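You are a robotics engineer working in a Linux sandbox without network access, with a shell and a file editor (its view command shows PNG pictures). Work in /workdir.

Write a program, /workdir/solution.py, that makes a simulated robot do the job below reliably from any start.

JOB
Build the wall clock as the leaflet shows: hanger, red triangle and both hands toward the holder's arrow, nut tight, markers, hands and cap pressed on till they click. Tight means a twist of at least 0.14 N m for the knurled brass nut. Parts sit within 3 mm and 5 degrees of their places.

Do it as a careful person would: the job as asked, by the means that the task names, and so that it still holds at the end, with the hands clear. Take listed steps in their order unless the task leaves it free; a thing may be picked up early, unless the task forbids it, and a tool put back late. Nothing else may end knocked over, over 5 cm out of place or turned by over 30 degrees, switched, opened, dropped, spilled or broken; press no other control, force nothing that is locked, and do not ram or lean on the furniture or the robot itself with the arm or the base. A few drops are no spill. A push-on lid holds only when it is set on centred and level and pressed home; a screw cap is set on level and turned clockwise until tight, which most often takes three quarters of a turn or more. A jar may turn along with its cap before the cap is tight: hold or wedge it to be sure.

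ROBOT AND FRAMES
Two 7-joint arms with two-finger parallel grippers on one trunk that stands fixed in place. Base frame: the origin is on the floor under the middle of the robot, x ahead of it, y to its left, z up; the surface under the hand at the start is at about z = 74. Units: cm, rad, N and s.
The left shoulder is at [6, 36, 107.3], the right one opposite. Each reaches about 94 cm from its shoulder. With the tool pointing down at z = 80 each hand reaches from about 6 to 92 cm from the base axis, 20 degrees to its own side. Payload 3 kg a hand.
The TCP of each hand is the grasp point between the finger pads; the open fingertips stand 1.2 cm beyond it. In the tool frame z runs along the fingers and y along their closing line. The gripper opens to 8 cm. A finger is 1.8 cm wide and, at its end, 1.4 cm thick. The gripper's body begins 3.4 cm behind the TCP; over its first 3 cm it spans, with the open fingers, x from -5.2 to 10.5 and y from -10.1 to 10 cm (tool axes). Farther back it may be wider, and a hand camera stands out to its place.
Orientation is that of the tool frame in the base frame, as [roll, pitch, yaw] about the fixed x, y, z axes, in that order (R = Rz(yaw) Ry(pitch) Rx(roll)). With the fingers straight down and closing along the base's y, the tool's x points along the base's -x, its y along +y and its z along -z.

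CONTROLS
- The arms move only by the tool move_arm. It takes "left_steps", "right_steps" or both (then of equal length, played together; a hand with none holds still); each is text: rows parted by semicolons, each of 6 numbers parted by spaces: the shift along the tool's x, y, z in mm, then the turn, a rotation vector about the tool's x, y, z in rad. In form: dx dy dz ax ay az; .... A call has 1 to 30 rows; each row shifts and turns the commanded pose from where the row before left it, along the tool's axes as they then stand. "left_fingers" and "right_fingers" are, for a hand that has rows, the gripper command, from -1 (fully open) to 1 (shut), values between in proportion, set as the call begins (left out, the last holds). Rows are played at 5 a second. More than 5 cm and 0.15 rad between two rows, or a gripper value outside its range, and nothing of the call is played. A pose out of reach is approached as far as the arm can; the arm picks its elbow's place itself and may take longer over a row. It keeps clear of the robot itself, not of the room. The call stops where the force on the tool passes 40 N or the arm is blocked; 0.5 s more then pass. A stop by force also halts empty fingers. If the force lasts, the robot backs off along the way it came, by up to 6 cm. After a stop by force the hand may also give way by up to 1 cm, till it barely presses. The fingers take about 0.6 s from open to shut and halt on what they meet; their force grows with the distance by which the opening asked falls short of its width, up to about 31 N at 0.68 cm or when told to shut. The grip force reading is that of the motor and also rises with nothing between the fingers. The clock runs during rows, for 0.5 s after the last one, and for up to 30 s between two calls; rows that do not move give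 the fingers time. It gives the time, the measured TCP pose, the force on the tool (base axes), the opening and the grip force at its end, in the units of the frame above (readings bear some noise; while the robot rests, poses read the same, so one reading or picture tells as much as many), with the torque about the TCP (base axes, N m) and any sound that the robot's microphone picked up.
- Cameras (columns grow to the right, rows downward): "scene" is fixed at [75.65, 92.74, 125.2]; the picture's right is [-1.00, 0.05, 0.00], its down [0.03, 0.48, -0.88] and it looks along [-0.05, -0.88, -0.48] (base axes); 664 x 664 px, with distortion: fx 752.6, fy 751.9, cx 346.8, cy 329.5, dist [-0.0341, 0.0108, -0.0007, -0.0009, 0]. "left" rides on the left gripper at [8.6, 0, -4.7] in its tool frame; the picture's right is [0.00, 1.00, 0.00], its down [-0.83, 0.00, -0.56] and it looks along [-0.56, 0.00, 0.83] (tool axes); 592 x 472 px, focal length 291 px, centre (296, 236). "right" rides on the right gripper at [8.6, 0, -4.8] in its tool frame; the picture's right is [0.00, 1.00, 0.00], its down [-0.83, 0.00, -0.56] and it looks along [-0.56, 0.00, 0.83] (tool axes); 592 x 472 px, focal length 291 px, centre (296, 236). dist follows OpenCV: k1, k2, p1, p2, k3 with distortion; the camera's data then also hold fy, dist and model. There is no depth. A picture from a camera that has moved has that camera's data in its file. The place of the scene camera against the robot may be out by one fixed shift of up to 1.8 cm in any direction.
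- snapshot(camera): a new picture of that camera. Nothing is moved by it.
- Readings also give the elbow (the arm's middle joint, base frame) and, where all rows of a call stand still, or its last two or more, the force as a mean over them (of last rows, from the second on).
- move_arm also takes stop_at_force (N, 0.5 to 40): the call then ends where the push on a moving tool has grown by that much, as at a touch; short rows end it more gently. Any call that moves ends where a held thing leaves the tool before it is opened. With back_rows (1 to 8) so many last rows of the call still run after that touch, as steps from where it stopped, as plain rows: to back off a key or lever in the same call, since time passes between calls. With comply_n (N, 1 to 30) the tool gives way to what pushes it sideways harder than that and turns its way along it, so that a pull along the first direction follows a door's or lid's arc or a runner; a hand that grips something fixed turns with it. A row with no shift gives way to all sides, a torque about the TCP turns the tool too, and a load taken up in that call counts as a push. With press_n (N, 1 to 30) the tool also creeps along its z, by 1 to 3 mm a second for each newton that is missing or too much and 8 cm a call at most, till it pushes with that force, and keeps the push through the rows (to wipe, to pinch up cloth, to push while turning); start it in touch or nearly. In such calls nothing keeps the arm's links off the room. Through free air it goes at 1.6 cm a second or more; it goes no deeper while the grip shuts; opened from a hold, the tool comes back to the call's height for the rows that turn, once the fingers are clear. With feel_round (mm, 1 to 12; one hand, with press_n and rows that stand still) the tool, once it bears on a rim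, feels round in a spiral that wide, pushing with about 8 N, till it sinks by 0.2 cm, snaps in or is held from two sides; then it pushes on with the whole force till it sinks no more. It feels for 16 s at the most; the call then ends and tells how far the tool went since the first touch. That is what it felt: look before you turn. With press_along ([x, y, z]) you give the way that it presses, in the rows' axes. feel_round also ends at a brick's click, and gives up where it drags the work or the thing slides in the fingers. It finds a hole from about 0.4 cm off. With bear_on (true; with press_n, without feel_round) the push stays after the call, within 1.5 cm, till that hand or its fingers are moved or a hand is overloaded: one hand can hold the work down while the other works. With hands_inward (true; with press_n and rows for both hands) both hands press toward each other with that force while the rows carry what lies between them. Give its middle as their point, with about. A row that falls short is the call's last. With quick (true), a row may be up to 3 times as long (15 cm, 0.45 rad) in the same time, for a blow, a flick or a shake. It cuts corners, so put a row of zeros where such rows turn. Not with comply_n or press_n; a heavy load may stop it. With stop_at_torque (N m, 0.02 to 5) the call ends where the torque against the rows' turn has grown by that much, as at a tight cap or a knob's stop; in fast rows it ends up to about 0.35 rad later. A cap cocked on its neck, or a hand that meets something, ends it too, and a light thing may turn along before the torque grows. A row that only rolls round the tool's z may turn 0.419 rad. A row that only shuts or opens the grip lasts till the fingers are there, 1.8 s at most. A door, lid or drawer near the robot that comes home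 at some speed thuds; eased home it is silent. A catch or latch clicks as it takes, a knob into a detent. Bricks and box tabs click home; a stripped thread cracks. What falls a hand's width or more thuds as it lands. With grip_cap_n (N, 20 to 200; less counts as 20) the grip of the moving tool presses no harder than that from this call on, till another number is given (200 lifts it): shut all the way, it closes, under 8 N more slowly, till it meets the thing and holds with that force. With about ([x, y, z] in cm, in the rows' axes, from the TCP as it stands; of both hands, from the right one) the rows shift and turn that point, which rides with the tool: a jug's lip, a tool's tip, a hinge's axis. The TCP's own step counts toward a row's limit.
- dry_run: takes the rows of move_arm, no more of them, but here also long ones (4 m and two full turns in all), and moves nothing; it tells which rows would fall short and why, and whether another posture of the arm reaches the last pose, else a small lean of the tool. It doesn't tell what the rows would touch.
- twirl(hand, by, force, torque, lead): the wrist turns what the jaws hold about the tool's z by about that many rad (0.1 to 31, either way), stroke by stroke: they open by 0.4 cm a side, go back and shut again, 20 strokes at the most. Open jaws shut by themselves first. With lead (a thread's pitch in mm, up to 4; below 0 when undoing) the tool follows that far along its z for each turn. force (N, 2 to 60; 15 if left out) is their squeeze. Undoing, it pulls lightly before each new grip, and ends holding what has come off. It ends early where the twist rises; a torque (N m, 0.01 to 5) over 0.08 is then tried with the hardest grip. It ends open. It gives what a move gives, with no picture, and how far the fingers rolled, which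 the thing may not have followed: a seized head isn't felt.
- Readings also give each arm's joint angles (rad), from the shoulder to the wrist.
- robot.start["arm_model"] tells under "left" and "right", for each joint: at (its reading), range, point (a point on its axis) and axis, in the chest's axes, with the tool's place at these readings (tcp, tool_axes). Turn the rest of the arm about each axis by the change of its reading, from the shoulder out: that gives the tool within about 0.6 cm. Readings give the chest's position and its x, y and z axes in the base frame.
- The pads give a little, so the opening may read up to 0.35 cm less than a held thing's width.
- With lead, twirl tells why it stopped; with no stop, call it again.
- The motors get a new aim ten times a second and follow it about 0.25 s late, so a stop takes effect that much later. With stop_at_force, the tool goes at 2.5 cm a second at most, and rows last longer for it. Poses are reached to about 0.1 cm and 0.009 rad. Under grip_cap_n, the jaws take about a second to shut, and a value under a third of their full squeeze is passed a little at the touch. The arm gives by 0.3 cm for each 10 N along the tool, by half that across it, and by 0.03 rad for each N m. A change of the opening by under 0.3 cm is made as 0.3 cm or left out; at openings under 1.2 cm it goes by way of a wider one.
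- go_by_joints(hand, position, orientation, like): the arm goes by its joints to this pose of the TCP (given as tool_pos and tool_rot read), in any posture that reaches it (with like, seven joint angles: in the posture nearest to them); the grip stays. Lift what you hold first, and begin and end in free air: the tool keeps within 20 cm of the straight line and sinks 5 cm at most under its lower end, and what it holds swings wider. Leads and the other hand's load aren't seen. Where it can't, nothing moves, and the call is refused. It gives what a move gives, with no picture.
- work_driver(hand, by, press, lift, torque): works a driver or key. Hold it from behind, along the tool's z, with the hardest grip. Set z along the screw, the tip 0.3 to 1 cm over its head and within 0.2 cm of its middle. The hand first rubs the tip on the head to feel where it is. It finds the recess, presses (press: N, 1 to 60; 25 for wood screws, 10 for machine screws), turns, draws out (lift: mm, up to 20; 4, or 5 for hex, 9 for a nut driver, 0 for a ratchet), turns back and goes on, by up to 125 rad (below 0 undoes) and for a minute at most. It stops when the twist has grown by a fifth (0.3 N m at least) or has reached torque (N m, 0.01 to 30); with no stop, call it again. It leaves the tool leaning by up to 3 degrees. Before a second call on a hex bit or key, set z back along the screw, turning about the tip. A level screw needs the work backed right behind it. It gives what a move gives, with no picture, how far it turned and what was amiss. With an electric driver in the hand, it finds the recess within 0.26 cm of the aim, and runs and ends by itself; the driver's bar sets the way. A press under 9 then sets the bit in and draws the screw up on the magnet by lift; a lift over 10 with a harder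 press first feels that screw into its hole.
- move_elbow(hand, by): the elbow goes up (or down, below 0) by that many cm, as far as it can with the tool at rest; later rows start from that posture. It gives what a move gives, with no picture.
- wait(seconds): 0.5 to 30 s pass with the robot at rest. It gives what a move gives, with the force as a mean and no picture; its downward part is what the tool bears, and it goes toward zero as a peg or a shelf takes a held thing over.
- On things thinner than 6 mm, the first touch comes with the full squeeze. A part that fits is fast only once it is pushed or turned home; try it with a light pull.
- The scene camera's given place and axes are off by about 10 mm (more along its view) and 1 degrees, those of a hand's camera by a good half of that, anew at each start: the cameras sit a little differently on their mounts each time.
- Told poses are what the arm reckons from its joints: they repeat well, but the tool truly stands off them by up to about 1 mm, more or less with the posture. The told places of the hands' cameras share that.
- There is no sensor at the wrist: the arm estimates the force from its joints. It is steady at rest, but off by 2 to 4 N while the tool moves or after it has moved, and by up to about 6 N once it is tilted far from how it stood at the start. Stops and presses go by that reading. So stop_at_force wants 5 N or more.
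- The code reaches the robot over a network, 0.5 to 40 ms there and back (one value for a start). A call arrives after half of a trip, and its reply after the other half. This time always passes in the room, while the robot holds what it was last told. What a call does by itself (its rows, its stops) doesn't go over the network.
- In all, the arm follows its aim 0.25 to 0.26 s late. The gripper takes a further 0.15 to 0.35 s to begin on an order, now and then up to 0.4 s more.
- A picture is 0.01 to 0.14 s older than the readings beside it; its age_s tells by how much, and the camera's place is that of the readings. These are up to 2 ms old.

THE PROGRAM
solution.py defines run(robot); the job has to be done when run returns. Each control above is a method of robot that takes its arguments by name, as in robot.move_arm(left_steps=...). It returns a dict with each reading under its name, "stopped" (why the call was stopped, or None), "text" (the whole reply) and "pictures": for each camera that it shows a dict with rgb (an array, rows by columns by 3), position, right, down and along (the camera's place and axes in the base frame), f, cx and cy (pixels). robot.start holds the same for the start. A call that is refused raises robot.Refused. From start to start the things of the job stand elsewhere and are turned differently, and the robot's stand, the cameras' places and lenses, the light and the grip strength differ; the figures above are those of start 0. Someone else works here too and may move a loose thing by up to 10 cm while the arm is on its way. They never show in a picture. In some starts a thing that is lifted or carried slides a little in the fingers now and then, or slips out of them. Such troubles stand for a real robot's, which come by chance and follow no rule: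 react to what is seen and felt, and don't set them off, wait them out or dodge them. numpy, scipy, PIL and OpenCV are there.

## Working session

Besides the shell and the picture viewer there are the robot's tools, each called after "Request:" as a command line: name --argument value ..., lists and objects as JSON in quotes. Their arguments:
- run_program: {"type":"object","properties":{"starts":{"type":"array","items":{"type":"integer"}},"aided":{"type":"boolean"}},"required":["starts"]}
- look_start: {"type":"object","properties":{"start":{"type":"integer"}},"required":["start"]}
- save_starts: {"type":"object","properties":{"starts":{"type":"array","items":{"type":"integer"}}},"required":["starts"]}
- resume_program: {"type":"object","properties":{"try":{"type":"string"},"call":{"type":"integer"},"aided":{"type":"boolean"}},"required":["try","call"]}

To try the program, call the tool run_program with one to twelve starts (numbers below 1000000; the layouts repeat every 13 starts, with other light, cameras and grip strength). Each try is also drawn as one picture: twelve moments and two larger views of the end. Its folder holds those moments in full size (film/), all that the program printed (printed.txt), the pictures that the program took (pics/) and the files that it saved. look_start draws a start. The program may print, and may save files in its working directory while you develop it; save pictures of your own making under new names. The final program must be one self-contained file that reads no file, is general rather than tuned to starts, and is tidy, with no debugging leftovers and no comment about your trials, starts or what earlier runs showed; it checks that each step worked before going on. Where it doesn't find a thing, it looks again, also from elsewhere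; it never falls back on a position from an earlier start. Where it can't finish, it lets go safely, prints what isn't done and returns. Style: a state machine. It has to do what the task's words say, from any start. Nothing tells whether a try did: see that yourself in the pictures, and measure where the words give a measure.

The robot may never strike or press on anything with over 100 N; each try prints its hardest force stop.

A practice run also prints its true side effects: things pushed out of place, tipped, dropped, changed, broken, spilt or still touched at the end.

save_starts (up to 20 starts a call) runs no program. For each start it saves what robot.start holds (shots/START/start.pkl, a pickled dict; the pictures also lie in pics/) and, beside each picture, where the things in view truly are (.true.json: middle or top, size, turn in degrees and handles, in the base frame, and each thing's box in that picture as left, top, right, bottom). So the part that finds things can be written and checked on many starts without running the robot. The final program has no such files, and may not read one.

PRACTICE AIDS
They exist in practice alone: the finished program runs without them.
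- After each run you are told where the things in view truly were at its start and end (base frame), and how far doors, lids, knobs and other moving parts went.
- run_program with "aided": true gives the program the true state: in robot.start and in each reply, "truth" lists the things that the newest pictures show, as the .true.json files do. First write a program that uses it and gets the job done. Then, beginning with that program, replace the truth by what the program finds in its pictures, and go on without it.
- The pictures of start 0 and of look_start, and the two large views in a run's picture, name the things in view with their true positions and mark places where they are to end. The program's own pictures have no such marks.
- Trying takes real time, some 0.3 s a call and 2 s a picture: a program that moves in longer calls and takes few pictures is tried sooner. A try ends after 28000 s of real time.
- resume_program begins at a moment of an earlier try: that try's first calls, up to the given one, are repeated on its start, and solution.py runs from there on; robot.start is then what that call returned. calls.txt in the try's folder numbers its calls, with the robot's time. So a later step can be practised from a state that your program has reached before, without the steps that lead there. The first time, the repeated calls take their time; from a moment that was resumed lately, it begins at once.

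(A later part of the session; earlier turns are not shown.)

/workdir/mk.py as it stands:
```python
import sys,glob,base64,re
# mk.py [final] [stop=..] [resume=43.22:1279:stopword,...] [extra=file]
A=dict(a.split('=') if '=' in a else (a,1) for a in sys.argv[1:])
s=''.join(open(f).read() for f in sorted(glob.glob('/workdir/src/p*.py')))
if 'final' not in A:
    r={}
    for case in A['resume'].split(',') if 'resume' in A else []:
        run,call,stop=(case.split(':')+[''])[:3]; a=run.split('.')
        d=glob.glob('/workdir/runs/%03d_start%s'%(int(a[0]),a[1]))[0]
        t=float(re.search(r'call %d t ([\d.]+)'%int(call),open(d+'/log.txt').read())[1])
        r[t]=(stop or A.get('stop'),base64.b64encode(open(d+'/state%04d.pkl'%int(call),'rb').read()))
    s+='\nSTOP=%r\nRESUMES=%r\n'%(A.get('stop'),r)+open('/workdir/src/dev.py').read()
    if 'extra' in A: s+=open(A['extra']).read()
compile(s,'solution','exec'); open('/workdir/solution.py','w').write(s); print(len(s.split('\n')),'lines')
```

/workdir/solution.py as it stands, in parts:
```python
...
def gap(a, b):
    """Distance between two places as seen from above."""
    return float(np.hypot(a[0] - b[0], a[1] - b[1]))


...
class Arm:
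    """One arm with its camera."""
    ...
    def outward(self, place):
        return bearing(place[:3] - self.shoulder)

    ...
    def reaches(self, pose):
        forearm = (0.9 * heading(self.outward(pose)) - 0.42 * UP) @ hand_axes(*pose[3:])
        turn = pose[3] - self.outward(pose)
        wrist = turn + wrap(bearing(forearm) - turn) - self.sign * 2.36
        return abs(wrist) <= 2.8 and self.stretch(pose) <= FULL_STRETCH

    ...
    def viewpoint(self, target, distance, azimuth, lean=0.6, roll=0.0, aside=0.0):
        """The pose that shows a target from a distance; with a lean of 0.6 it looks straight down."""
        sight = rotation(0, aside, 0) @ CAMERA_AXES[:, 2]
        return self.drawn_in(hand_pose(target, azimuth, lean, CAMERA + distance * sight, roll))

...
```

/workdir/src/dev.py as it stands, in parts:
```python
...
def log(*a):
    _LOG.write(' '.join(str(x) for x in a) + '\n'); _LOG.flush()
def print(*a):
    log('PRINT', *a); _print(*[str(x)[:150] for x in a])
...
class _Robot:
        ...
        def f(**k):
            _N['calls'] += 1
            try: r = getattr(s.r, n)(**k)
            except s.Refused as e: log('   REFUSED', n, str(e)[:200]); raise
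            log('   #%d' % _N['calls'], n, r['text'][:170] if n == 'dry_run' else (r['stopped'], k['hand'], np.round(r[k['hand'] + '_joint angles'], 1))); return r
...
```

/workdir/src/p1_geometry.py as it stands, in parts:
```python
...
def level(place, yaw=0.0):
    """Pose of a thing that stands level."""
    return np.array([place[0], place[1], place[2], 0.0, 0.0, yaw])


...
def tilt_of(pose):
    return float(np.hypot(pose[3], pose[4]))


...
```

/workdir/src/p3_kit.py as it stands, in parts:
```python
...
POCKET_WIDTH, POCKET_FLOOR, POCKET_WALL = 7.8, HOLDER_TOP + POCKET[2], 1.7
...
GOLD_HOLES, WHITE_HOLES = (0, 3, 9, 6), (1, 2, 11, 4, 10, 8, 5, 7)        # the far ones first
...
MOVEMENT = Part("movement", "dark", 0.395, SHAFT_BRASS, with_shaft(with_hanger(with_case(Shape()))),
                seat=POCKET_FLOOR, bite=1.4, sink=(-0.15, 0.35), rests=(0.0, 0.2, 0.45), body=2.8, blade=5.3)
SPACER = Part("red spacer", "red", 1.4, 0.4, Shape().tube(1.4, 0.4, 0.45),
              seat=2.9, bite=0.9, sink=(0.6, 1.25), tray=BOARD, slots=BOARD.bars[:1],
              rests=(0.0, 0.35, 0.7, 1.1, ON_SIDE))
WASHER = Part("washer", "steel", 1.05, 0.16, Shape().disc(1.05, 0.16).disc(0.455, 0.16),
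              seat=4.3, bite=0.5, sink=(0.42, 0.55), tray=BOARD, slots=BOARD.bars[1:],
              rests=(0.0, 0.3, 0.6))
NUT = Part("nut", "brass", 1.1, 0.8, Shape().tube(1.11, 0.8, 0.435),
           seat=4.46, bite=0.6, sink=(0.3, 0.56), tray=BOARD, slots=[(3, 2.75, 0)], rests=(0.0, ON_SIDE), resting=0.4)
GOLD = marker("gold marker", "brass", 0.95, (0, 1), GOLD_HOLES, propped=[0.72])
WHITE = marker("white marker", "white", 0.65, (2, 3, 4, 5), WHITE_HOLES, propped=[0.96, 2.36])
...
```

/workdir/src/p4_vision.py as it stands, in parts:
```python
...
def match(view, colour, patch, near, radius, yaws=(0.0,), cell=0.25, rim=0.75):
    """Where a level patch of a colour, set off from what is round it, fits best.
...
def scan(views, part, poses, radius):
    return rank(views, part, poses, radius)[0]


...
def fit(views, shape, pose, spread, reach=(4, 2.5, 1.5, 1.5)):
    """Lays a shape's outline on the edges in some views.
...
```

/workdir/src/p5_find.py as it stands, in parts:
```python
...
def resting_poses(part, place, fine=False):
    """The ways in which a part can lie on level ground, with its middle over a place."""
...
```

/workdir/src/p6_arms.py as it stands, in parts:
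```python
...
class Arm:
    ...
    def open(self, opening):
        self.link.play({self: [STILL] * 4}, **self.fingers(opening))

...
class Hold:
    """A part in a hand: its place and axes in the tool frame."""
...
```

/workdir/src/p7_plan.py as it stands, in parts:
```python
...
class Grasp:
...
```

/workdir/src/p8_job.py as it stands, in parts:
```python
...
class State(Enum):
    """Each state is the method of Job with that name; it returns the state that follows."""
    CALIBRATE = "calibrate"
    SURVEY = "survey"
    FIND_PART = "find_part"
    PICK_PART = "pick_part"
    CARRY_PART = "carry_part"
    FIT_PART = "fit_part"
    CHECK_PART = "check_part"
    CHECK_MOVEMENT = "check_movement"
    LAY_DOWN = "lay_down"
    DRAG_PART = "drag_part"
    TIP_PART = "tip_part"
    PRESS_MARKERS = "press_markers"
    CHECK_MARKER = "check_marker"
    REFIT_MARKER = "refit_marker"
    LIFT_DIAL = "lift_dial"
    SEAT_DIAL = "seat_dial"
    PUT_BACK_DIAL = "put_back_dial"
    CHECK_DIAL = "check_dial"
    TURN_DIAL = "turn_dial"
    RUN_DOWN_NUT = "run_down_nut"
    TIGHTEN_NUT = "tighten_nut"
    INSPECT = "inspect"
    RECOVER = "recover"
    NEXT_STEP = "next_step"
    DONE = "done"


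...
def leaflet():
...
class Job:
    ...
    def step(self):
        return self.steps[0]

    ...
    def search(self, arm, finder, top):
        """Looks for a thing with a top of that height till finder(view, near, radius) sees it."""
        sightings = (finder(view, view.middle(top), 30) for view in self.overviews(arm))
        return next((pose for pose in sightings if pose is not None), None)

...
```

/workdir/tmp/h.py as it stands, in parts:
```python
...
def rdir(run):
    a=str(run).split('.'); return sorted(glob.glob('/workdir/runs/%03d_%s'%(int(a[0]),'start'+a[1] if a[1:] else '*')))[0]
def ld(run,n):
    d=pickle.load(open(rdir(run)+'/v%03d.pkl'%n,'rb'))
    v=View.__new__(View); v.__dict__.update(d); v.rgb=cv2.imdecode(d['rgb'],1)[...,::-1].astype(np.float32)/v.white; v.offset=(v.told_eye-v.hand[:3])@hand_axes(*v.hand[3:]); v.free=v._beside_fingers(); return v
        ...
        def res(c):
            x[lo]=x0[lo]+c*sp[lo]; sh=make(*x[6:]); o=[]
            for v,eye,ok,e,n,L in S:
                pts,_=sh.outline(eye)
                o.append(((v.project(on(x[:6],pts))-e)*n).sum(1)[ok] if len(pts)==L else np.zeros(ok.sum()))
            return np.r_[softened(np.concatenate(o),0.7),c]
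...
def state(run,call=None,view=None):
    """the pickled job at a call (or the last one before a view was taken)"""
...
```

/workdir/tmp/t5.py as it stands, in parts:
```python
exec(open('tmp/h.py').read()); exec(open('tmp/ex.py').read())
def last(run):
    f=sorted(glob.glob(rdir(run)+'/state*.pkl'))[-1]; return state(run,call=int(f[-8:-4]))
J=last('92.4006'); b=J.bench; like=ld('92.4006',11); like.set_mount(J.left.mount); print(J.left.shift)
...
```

```bash
cd /workdir && cat runs/091_start4006/pics/752_right.json; echo; python - <<'E'
import glob
for run in ('091_start4006','091_start4004'):
    calls=[l.split() for l in open(f'runs/{run}/calls.txt')]
    snaps=[(int(c[0]),c[1]) for c in calls if c[-1]=='snapshot']
    pics=sorted(f.split('/')[-1] for f in glob.glob(f'runs/{run}/pics/*.png') if '/000' not in f)
    print(len(snaps),len(pics))
    for s,p in zip(snaps,pics):
        n=int(p[:3])
        if (run.endswith('6') and 705<n<760) or (run.endswith('4') and 230<n<256): print(run,p,s)
E
```

```text
{"position": [72.95, 10.35, 90.6], "right": [-0.1194, -0.9929, -0.0004], "down": [-0.9561, 0.1149, 0.2696], "along": [-0.2676, 0.0326, -0.963], "f": 291.4, "cx": 296.0, "cy": 236.0, "age_s": 0.019}
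203 203
091_start4006 707_right.png (654, '1055.6')
091_start4006 710_right.png (657, '1060.8')
091_start4006 712_right.png (659, '1062.3')
091_start4006 721_right.png (667, '1075.5')
091_start4006 725_right.png (671, '1082.2')
091_start4006 727_right.png (673, '1083.8')
091_start4006 733_right.png (679, '1094.5')
091_start4006 737_right.png (683, '1100.3')
091_start4006 739_right.png (685, '1101.9')
091_start4006 745_right.png (691, '1112.2')
091_start4006 747_right.png (693, '1113.8')
091_start4006 752_right.png (698, '1120.5')
091_start4006 756_left.png (701, '1130.8')
189 189
091_start4004 232_right.png (199, '355.3')
091_start4004 236_right.png (202, '360.2')
091_start4004 238_right.png (204, '361.6')
091_start4004 246_right.png (212, '375.0')
091_start4004 250_right.png (215, '378.6')
091_start4004 252_right.png (217, '381.9')
091_start4004 254_right.png (219, '385.3')
```

```bash
cd /workdir && cat > tmp/mkres.py <<'E'
exec(open('tmp/h.py').read())
import io,base64
def last(run):
    f=sorted(glob.glob(rdir(run)+'/state*.pkl'))[-1]; return state(run,call=int(f[-8:-4]))
class P(pickle.Pickler):
    def persistent_id(s, o):
        if isinstance(o, (Part, Tray)): return ('part', o.name)
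        if isinstance(o, State): return ('state', o.name)
        if isinstance(o, type) and o.__name__ in ('Job', 'Arm', 'Link', 'Hold', 'Step', 'Bench', 'Cradle', 'Grasp'): return ('cls', o.__name__)
R={}
def put_state(run,call,name,J,stop):
    t=[float(l.split()[1]) for l in open(rdir(run)+'/calls.txt') if int(l.split()[0])==call][0]
    b=io.BytesIO(); P(b).dump((name,dict(calls=call,pics=100,truth=None),J)); R[t]=(stop,base64.b64encode(b.getvalue())); print(run,call,t)
    J.link.reply=None
def base(run,stand):
    J=last(run); b=J.bench
    b.dial=level((73.02,14.98,4.3),-0.02); b.stand=level(stand); b.dial_on=True; b.movement=level((73.02,14.98,POCKET_FLOOR)); J.stale=True
    for p in (SPACER,WASHER,MOVEMENT): b.stock[p]=[]
    return J
def six():
    J=base('92.4006',(66.9,44.7,7)); b=J.bench
    b.fitted=[(WASHER,None),(NUT,None)]+[(GOLD if k in GOLD_HOLES else WHITE,k) for k in range(12) if k!=7]
    for p in (NUT,GOLD,WHITE): b.stock[p]=[]
    J.unpressed=[(WHITE,k) for k in WHITE_HOLES[:-1]]
    J.steps=leaflet()[-6:]; return J
J=six(); print([s.name for s in J.steps]); put_state('91.4006',665,'find_part',J,'hour')
J=six(); J.step.hole=7; J.step.holes=[7]; h=Hold.__new__(Hold); h.arm=J.right; J.grasp=Grasp(h,None,None,None,0,False); put_state('91.4006',696,'check_part',J,'hour')
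J=six(); J.steps.pop(0); J.bench.fitted.append((WHITE,7)); J.unpressed.insert(0,(WHITE,7)); put_state('91.4006',698,'press_markers',J,'hour')
J=base('92.4004',(63.3,42.1,7)); J.bench.fitted=[(WASHER,None)]; J.steps=leaflet()[6:]; J.step.hints=(level((82,-14,3)),); print(J.step.name); put_state('91.4004',210,'find_part',J,'tighten')
open('tmp/res.py','w').write('RESUMES=%r\n'%R+'''
_run0=run
def run(robot):
    global _I
    _ji=Job.run
    def jr(self,state=State.CALIBRATE):
        self.link.reply=robot.start; return _ji(self,state)
    Job.run=jr
    _run0(robot)
''')
E
python tmp/mkres.py; python mk.py extra=tmp/res.py; sed -n '660,667p;694,699p' runs/091_start4006/calls.txt; sed -n '205,212p' runs/091_start4004/calls.txt
```

```text
['white marker', 'pressing the white markers', 'hour hand', 'minute hand', 'cap', 'last inspection']
91.4006 665 1072.4
91.4006 696 1119.1
91.4006 698 1120.5
nut
91.4004 210 371.4
2545 lines
660 1064.1 s move_arm
661 1067.1 s move_arm
662 1068.4 s move_arm
663 1068.4 s dry_run
664 1070.4 s move_arm
665 1072.4 s move_arm
666 1075.5 s move_arm
667 1075.5 s snapshot
694 1115.0 s move_arm
695 1117.3 s move_arm
696 1119.1 s move_arm
697 1120.4 s move_arm
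698 1120.5 s snapshot
699 1126.2 s move_arm
205 363.3 s move_arm
206 365.9 s move_arm
207 367.2 s move_arm
208 367.3 s dry_run
209 369.5 s move_arm
210 371.4 s move_arm
211 375.0 s move_arm
212 375.0 s snapshot
```

```bash
cd /workdir && sed -i "s/'91.4006',698,/'91.4006',699,/; s/'91.4006',696,/'91.4006',697,/" tmp/mkres.py && python tmp/mkres.py && python mk.py extra=tmp/res.py
```

```text
['white marker', 'pressing the white markers', 'hour hand', 'minute hand', 'cap', 'last inspection']
91.4006 665 1072.4
91.4006 697 1120.4
91.4006 699 1126.2
nut
91.4004 210 371.4
2545 lines
```

Request:
resume_program --try "091_start4004" --call 210

```text
start 4004: the program ran to its end; ended at 532 s after 70 calls; force stops 0; side effects: none; picture: runs/093_start4004/film.png
truly, at the start (base frame, cm): clock movement middle [80.4, 40.3, 77.4], turned -22.0 degrees; red rubber spacer middle [83.4, -7.6, 75.8], turned -92.0 degrees; blue resin dial middle [63.3, 42.1, 80.5], turned -84.0 degrees; steel washer middle [83.3, -13.6, 75.7], turned -92.0 degrees; knurled brass nut middle [83.1, -19.6, 75.2], turned -92.0 degrees; large gold marker middle [64.7, -4.8, 75.6], turned -100.0 degrees; large gold marker middle [63.9, -9.0, 75.6], turned -100.0 degrees; large gold marker middle [69.0, -5.6, 75.6], turned -100.0 degrees; large gold marker middle [68.2, -9.8, 75.6], turned -100.0 degrees; small white marker middle [63.1, -13.1, 75.6], turned -100.0 degrees; small white marker middle [62.4, -17.2, 75.6], turned -100.0 degrees; small white marker middle [61.6, -21.4, 75.6], turned -100.0 degrees; small white marker middle [60.9, -25.5, 75.6], turned -100.0 degrees; small white marker middle [67.5, -13.9, 75.6], turned -100.0 degrees; small white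 marker middle [66.7, -18.0, 75.6], turned -100.0 degrees; small white marker middle [65.9, -22.2, 75.6], turned -100.0 degrees
truly, at the end (base frame, cm): clock movement middle [74.3, 15.0, 78.3], turned -90.0 degrees; blue resin dial middle [73.1, 14.9, 77.8], turned -90.0 degrees; knurled brass nut middle [73.1, 15.0, 78.9], turned -102.0 degrees; large gold marker middle [64.7, -4.8, 75.6], turned -100.0 degrees; large gold marker middle [63.9, -9.0, 75.6], turned -100.0 degrees; large gold marker middle [69.0, -5.6, 75.6], turned -100.0 degrees; large gold marker middle [68.2, -9.8, 75.6], turned -100.0 degrees; small white marker middle [63.1, -13.1, 75.6], turned -100.0 degrees; small white marker middle [62.4, -17.2, 75.6], turned -100.0 degrees; small white marker middle [61.6, -21.4, 75.6], turned -100.0 degrees; small white marker middle [60.9, -25.5, 75.6], turned -100.0 degrees; small white marker middle [67.5, -13.9, 75.6], turned -100.0 degrees; small white marker middle [65.2, -26.3, 75.6], turned -100.0 degrees; short hour hand middle [77.9, -8.3, 75.2], turned 178.0 degrees; dial stand middle [63.3, 42.1, 77.0], turned -74.0 degrees
not done: tightening the nut, gold marker, gold marker, gold marker, gold marker, pressing the gold markers, white marker, white marker, white marker,
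```

Request:
resume_program --try "091_start4006" --call 665

```text
start 4006: the program ran to its end; ended at 1235 s after 100 calls; force stops 0; side effects: none; picture: runs/094_start4006/film.png
truly, at the start (base frame, cm): clock movement middle [86.8, 37.9, 77.4], turned -18.0 degrees; red rubber spacer middle [84.8, -3.5, 75.8], turned -88.0 degrees; blue resin dial middle [66.9, 44.7, 80.5], turned -129.0 degrees; steel washer middle [85.0, -9.5, 75.7], turned -88.0 degrees; knurled brass nut middle [85.2, -15.5, 75.2], turned -88.0 degrees; large gold marker middle [60.4, -0.5, 75.6], turned -91.0 degrees; large gold marker middle [60.3, -4.7, 75.6], turned -91.0 degrees; large gold marker middle [64.8, -0.6, 75.6], turned -91.0 degrees; large gold marker middle [64.7, -4.8, 75.6], turned -91.0 degrees; small white marker middle [60.3, -8.9, 75.6], turned -91.0 degrees; small white marker middle [60.2, -13.1, 75.6], turned -91.0 degrees; small white marker middle [60.1, -17.3, 75.6], turned -91.0 degrees; small white marker middle [60.0, -21.5, 75.6], turned -91.0 degrees; small white marker middle [64.7, -9.0, 75.6], turned -91.0 degrees; small white marker middle [64.6, -13.2, 75.6], turned -91.0 degrees; small white marker middle [64.5, -17.4, 75.6], turned -91.0 degrees
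truly, at the end (base frame, cm): clock movement middle [74.3, 15.0, 78.3], turned -90.0 degrees; blue resin dial middle [73.1, 15.0, 77.8], turned -90.0 degrees; knurled brass nut middle [73.1, 15.0, 78.9], turned -98.0 degrees; large gold marker middle [80.9, 15.1, 78.5], turned -74.0 degrees; large gold marker middle [73.1, 7.2, 78.5], turned -87.0 degrees; large gold marker middle [73.0, 22.8, 78.5], turned -55.0 degrees; large gold marker middle [65.3, 15.0, 78.5], turned -79.0 degrees; small white marker middle [79.8, 19.0, 78.5], turned -57.0 degrees; small white marker middle [79.8, 11.2, 78.5], turned -64.0 degrees; small white marker middle [77.0, 8.3, 78.5], turned -72.0 degrees; small white marker middle [66.3, 18.9, 78.5], turned -61.0 degrees; small white marker middle [76.9, 21.8, 78.5], turned -71.0 degrees; small white marker middle [69.1, 21.8, 78.5], turned -62.0 degrees; small white marker middle [69.2, 8.3, 78.5], turned -69.0 degrees; small white marker middle [66.3, 11.1, 78.5], turned -3.0 degrees; short hour hand middle [79.4, -4.5, 75.2], turned -178.0 degrees
white marker: the white marker does not stand upright
not done: hour hand, minute hand, cap, last inspection
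```

Request:
resume_program --try "091_start4006" --call 699

```text
start 4006: the program ran to its end; ended at 1312 s after 111 calls; force stops 0; side effects: none; picture: runs/095_start4006/film.png
truly, at the start (base frame, cm): clock movement middle [86.8, 37.9, 77.4], turned -18.0 degrees; red rubber spacer middle [84.8, -3.5, 75.8], turned -88.0 degrees; blue resin dial middle [66.9, 44.7, 80.5], turned -129.0 degrees; steel washer middle [85.0, -9.5, 75.7], turned -88.0 degrees; knurled brass nut middle [85.2, -15.5, 75.2], turned -88.0 degrees; large gold marker middle [60.4, -0.5, 75.6], turned -91.0 degrees; large gold marker middle [60.3, -4.7, 75.6], turned -91.0 degrees; large gold marker middle [64.8, -0.6, 75.6], turned -91.0 degrees; large gold marker middle [64.7, -4.8, 75.6], turned -91.0 degrees; small white marker middle [60.3, -8.9, 75.6], turned -91.0 degrees; small white marker middle [60.2, -13.1, 75.6], turned -91.0 degrees; small white marker middle [60.1, -17.3, 75.6], turned -91.0 degrees; small white marker middle [60.0, -21.5, 75.6], turned -91.0 degrees; small white marker middle [64.7, -9.0, 75.6], turned -91.0 degrees; small white marker middle [64.6, -13.2, 75.6], turned -91.0 degrees; small white marker middle [64.5, -17.4, 75.6], turned -91.0 degrees
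truly, at the end (base frame, cm): clock movement middle [74.3, 15.0, 78.3], turned -90.0 degrees; blue resin dial middle [73.1, 15.0, 77.8], turned -89.0 degrees; knurled brass nut middle [73.1, 15.0, 78.9], turned -98.0 degrees; large gold marker middle [80.9, 15.1, 78.5], turned -74.0 degrees; large gold marker middle [73.1, 7.2, 78.5], turned -87.0 degrees; large gold marker middle [73.0, 22.8, 78.5], turned -55.0 degrees; large gold marker middle [65.3, 15.0, 78.5], turned -78.0 degrees; small white marker middle [79.8, 19.0, 78.5], turned -56.0 degrees; small white marker middle [79.9, 11.2, 78.5], turned -62.0 degrees; small white marker middle [77.0, 8.3, 78.5], turned -72.0 degrees; small white marker middle [66.3, 18.9, 78.5], turned -62.0 degrees; small white marker middle [76.9, 21.8, 78.5], turned -70.0 degrees; small white marker middle [69.1, 21.7, 78.5], turned -61.0 degrees; small white marker middle [69.2, 8.2, 78.5], turned -69.0 degrees; small white marker middle [66.4, 11.1, 78.5], turned -53.0 degrees; short hour hand middle [79.4, -4.5, 75.2], turned -178.0 degrees
white marker: it is not down in its hole
not done: hour hand, minute hand, cap, last inspection
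```

```bash
cd /workdir && cat > tmp/top4.py <<'E'
import sys,re
exec(open('tmp/h.py').read())
from multiprocessing import Pool
def one(d):
    run=re.search(r'(\d+)_start(\d+)',d); run='%d.%s'%(int(run[1]),run[2]); out=[]; st=None; k=0
    for l in open(d+'/log.txt'):
        if l.startswith('STATE'): st=l; k=0
        m=re.match(r'\s+FIT (find_on_seat) \[([\d, ]+)\] \[([^\]]+)\] d \[[^\]]+\] ([\d.]+)(.*)',l)
        if m and 'inspect' in st:
            k+=1
            if k>12: continue
            part=GOLD if k<=4 else WHITE
            ns=[int(x) for x in m[2].split(',')]; p=np.array(m[3].split(),float); p[3:]=np.radians(p[3:])
            vs=[ld(run,n) for n in ns]
            lying,_=scan(vs,part,[w for w in resting_poses(part,p) if np.sin(tilt_of(w))>.2],.8)
            out.append((fit(vs,part.shape,lying,(0.2,0.2,0.1,0.1,0.1,0))[1]-float(m[4]),float(m[4]),run,k,tilt_of(lying)))
    return out
if __name__=='__main__':
    ds=[d for r in ('062','067','070','077') for d in sorted(glob.glob('runs/%s_*'%r))]
    with Pool(2) as P: R=sum(P.map(one,ds),[])
    print(len(R),np.percentile([r[0] for r in R],(50,95,99,100))); print(*sorted(R)[-6:],sep='\n')
E
OMP_NUM_THREADS=1 python tmp/top4.py; grep "STATE\|PRINT" runs/095_start4006/log.txt
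```

```text
408 [-0.196 -0.019  0.067  0.142]
(np.float64(0.06272727272727274), 0.71, '70.66', 5, 2.36)
(np.float64(0.06701754385964909), 0.74, '67.52', 5, 2.36)
(np.float64(0.07947368421052636), 0.71, '67.48', 5, 2.36)
(np.float64(0.07947368421052636), 0.71, '70.57', 5, 2.36)
(np.float64(0.09333333333333338), 0.74, '70.64', 5, 2.36)
(np.float64(0.14192982456140346), 0.63, '62.40', 5, 2.36)
STATE press_markers pressing the white markers call 699 t 1126.2
STATE check_marker pressing the white markers call 712 t 1146.2
STATE refit_marker pressing the white markers call 716 t 1152.6
PRINT white marker: it is not down in its hole
STATE recover white marker call 716 t 1152.6
STATE find_part white marker call 716 t 1152.6
STATE pick_part white marker call 729 t 1181.5
STATE carry_part white marker call 737 t 1195.0
STATE fit_part white marker call 743 t 1202.5
STATE check_part white marker call 746 t 1207.7
STATE press_markers pressing the white markers call 747 t 1207.7
STATE find_part hour hand call 808 t 1305.9
PRINT not done: hour hand, minute hand, cap, last inspection
```

```bash
cd /workdir && cat > tmp/reach.py <<'E'
exec(open('tmp/h.py').read())
L=Arm(None,'left');R=Arm(None,'right')
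for aside,steep in ((0, 0.6), (0.4, 0.35), (-0.4, 0.45)):
    bad=[];n=0;shift=[]
    for x in range(56,92,5):
        for y in range(-45,52,6):
            place=np.array([x,y,0.]); arm=min((L,R),key=lambda a:gap(a.shoulder,place))
            for d in (15.5,26):
                o=arm.outward(place)+aside*arm.sign
                for az,lean in ((o,steep),(o+.9*arm.sign,0)):
                    p=arm.viewpoint(place,d,az,lean); n+=1
                    if not arm.reaches(p):
                        p=arm.viewpoint(place,d,az+np.pi*arm.sign,lean)
                        bad.append((x,y,d,lean,arm.reaches(p)))
    print(aside,steep,n,'flipped',len(bad),'unreachable',sum(not b[-1] for b in bad),bad[:4])
E
python tmp/reach.py; python mk.py final && awk 'length>120' solution.py; python -m pyflakes solution.py 2>/dev/null; cp solution.py final_096.py; cp -r src src_bak_096; md5sum solution.py
```

```text
0 0.6 544 flipped 0 unreachable 0 []
0.4 0.35 544 flipped 0 unreachable 0 []
-0.4 0.45 544 flipped 272 unreachable 0 [(56, -45, 15.5, 0.45, np.True_), (56, -45, 26, 0.45, np.True_), (56, -39, 15.5, 0.45, np.True_), (56, -39, 26, 0.45, np.True_)]
2398 lines
04d546db728e19f3f8cab97ab30c6867  solution.py
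```

```bash
cd /workdir && sed -i 's/((0, 0.6), (0.4, 0.35), (-0.4, 0.45))/((0, 0.6), (0.3, 0.35), (0.7, 0.45))/' src/p8_job.py tmp/reach.py && python tmp/reach.py; python mk.py final && awk 'length>120' solution.py; cp solution.py final_096.py; rm -r src_bak_096; cp -r src src_bak_096; md5sum solution.py
```

```text
0 0.6 544 flipped 0 unreachable 0 []
0.3 0.35 544 flipped 0 unreachable 0 []
0.7 0.45 544 flipped 0 unreachable 0 []
2398 lines
b7a051ae0efabdbb3e0f84a1c44979f1  solution.py
```

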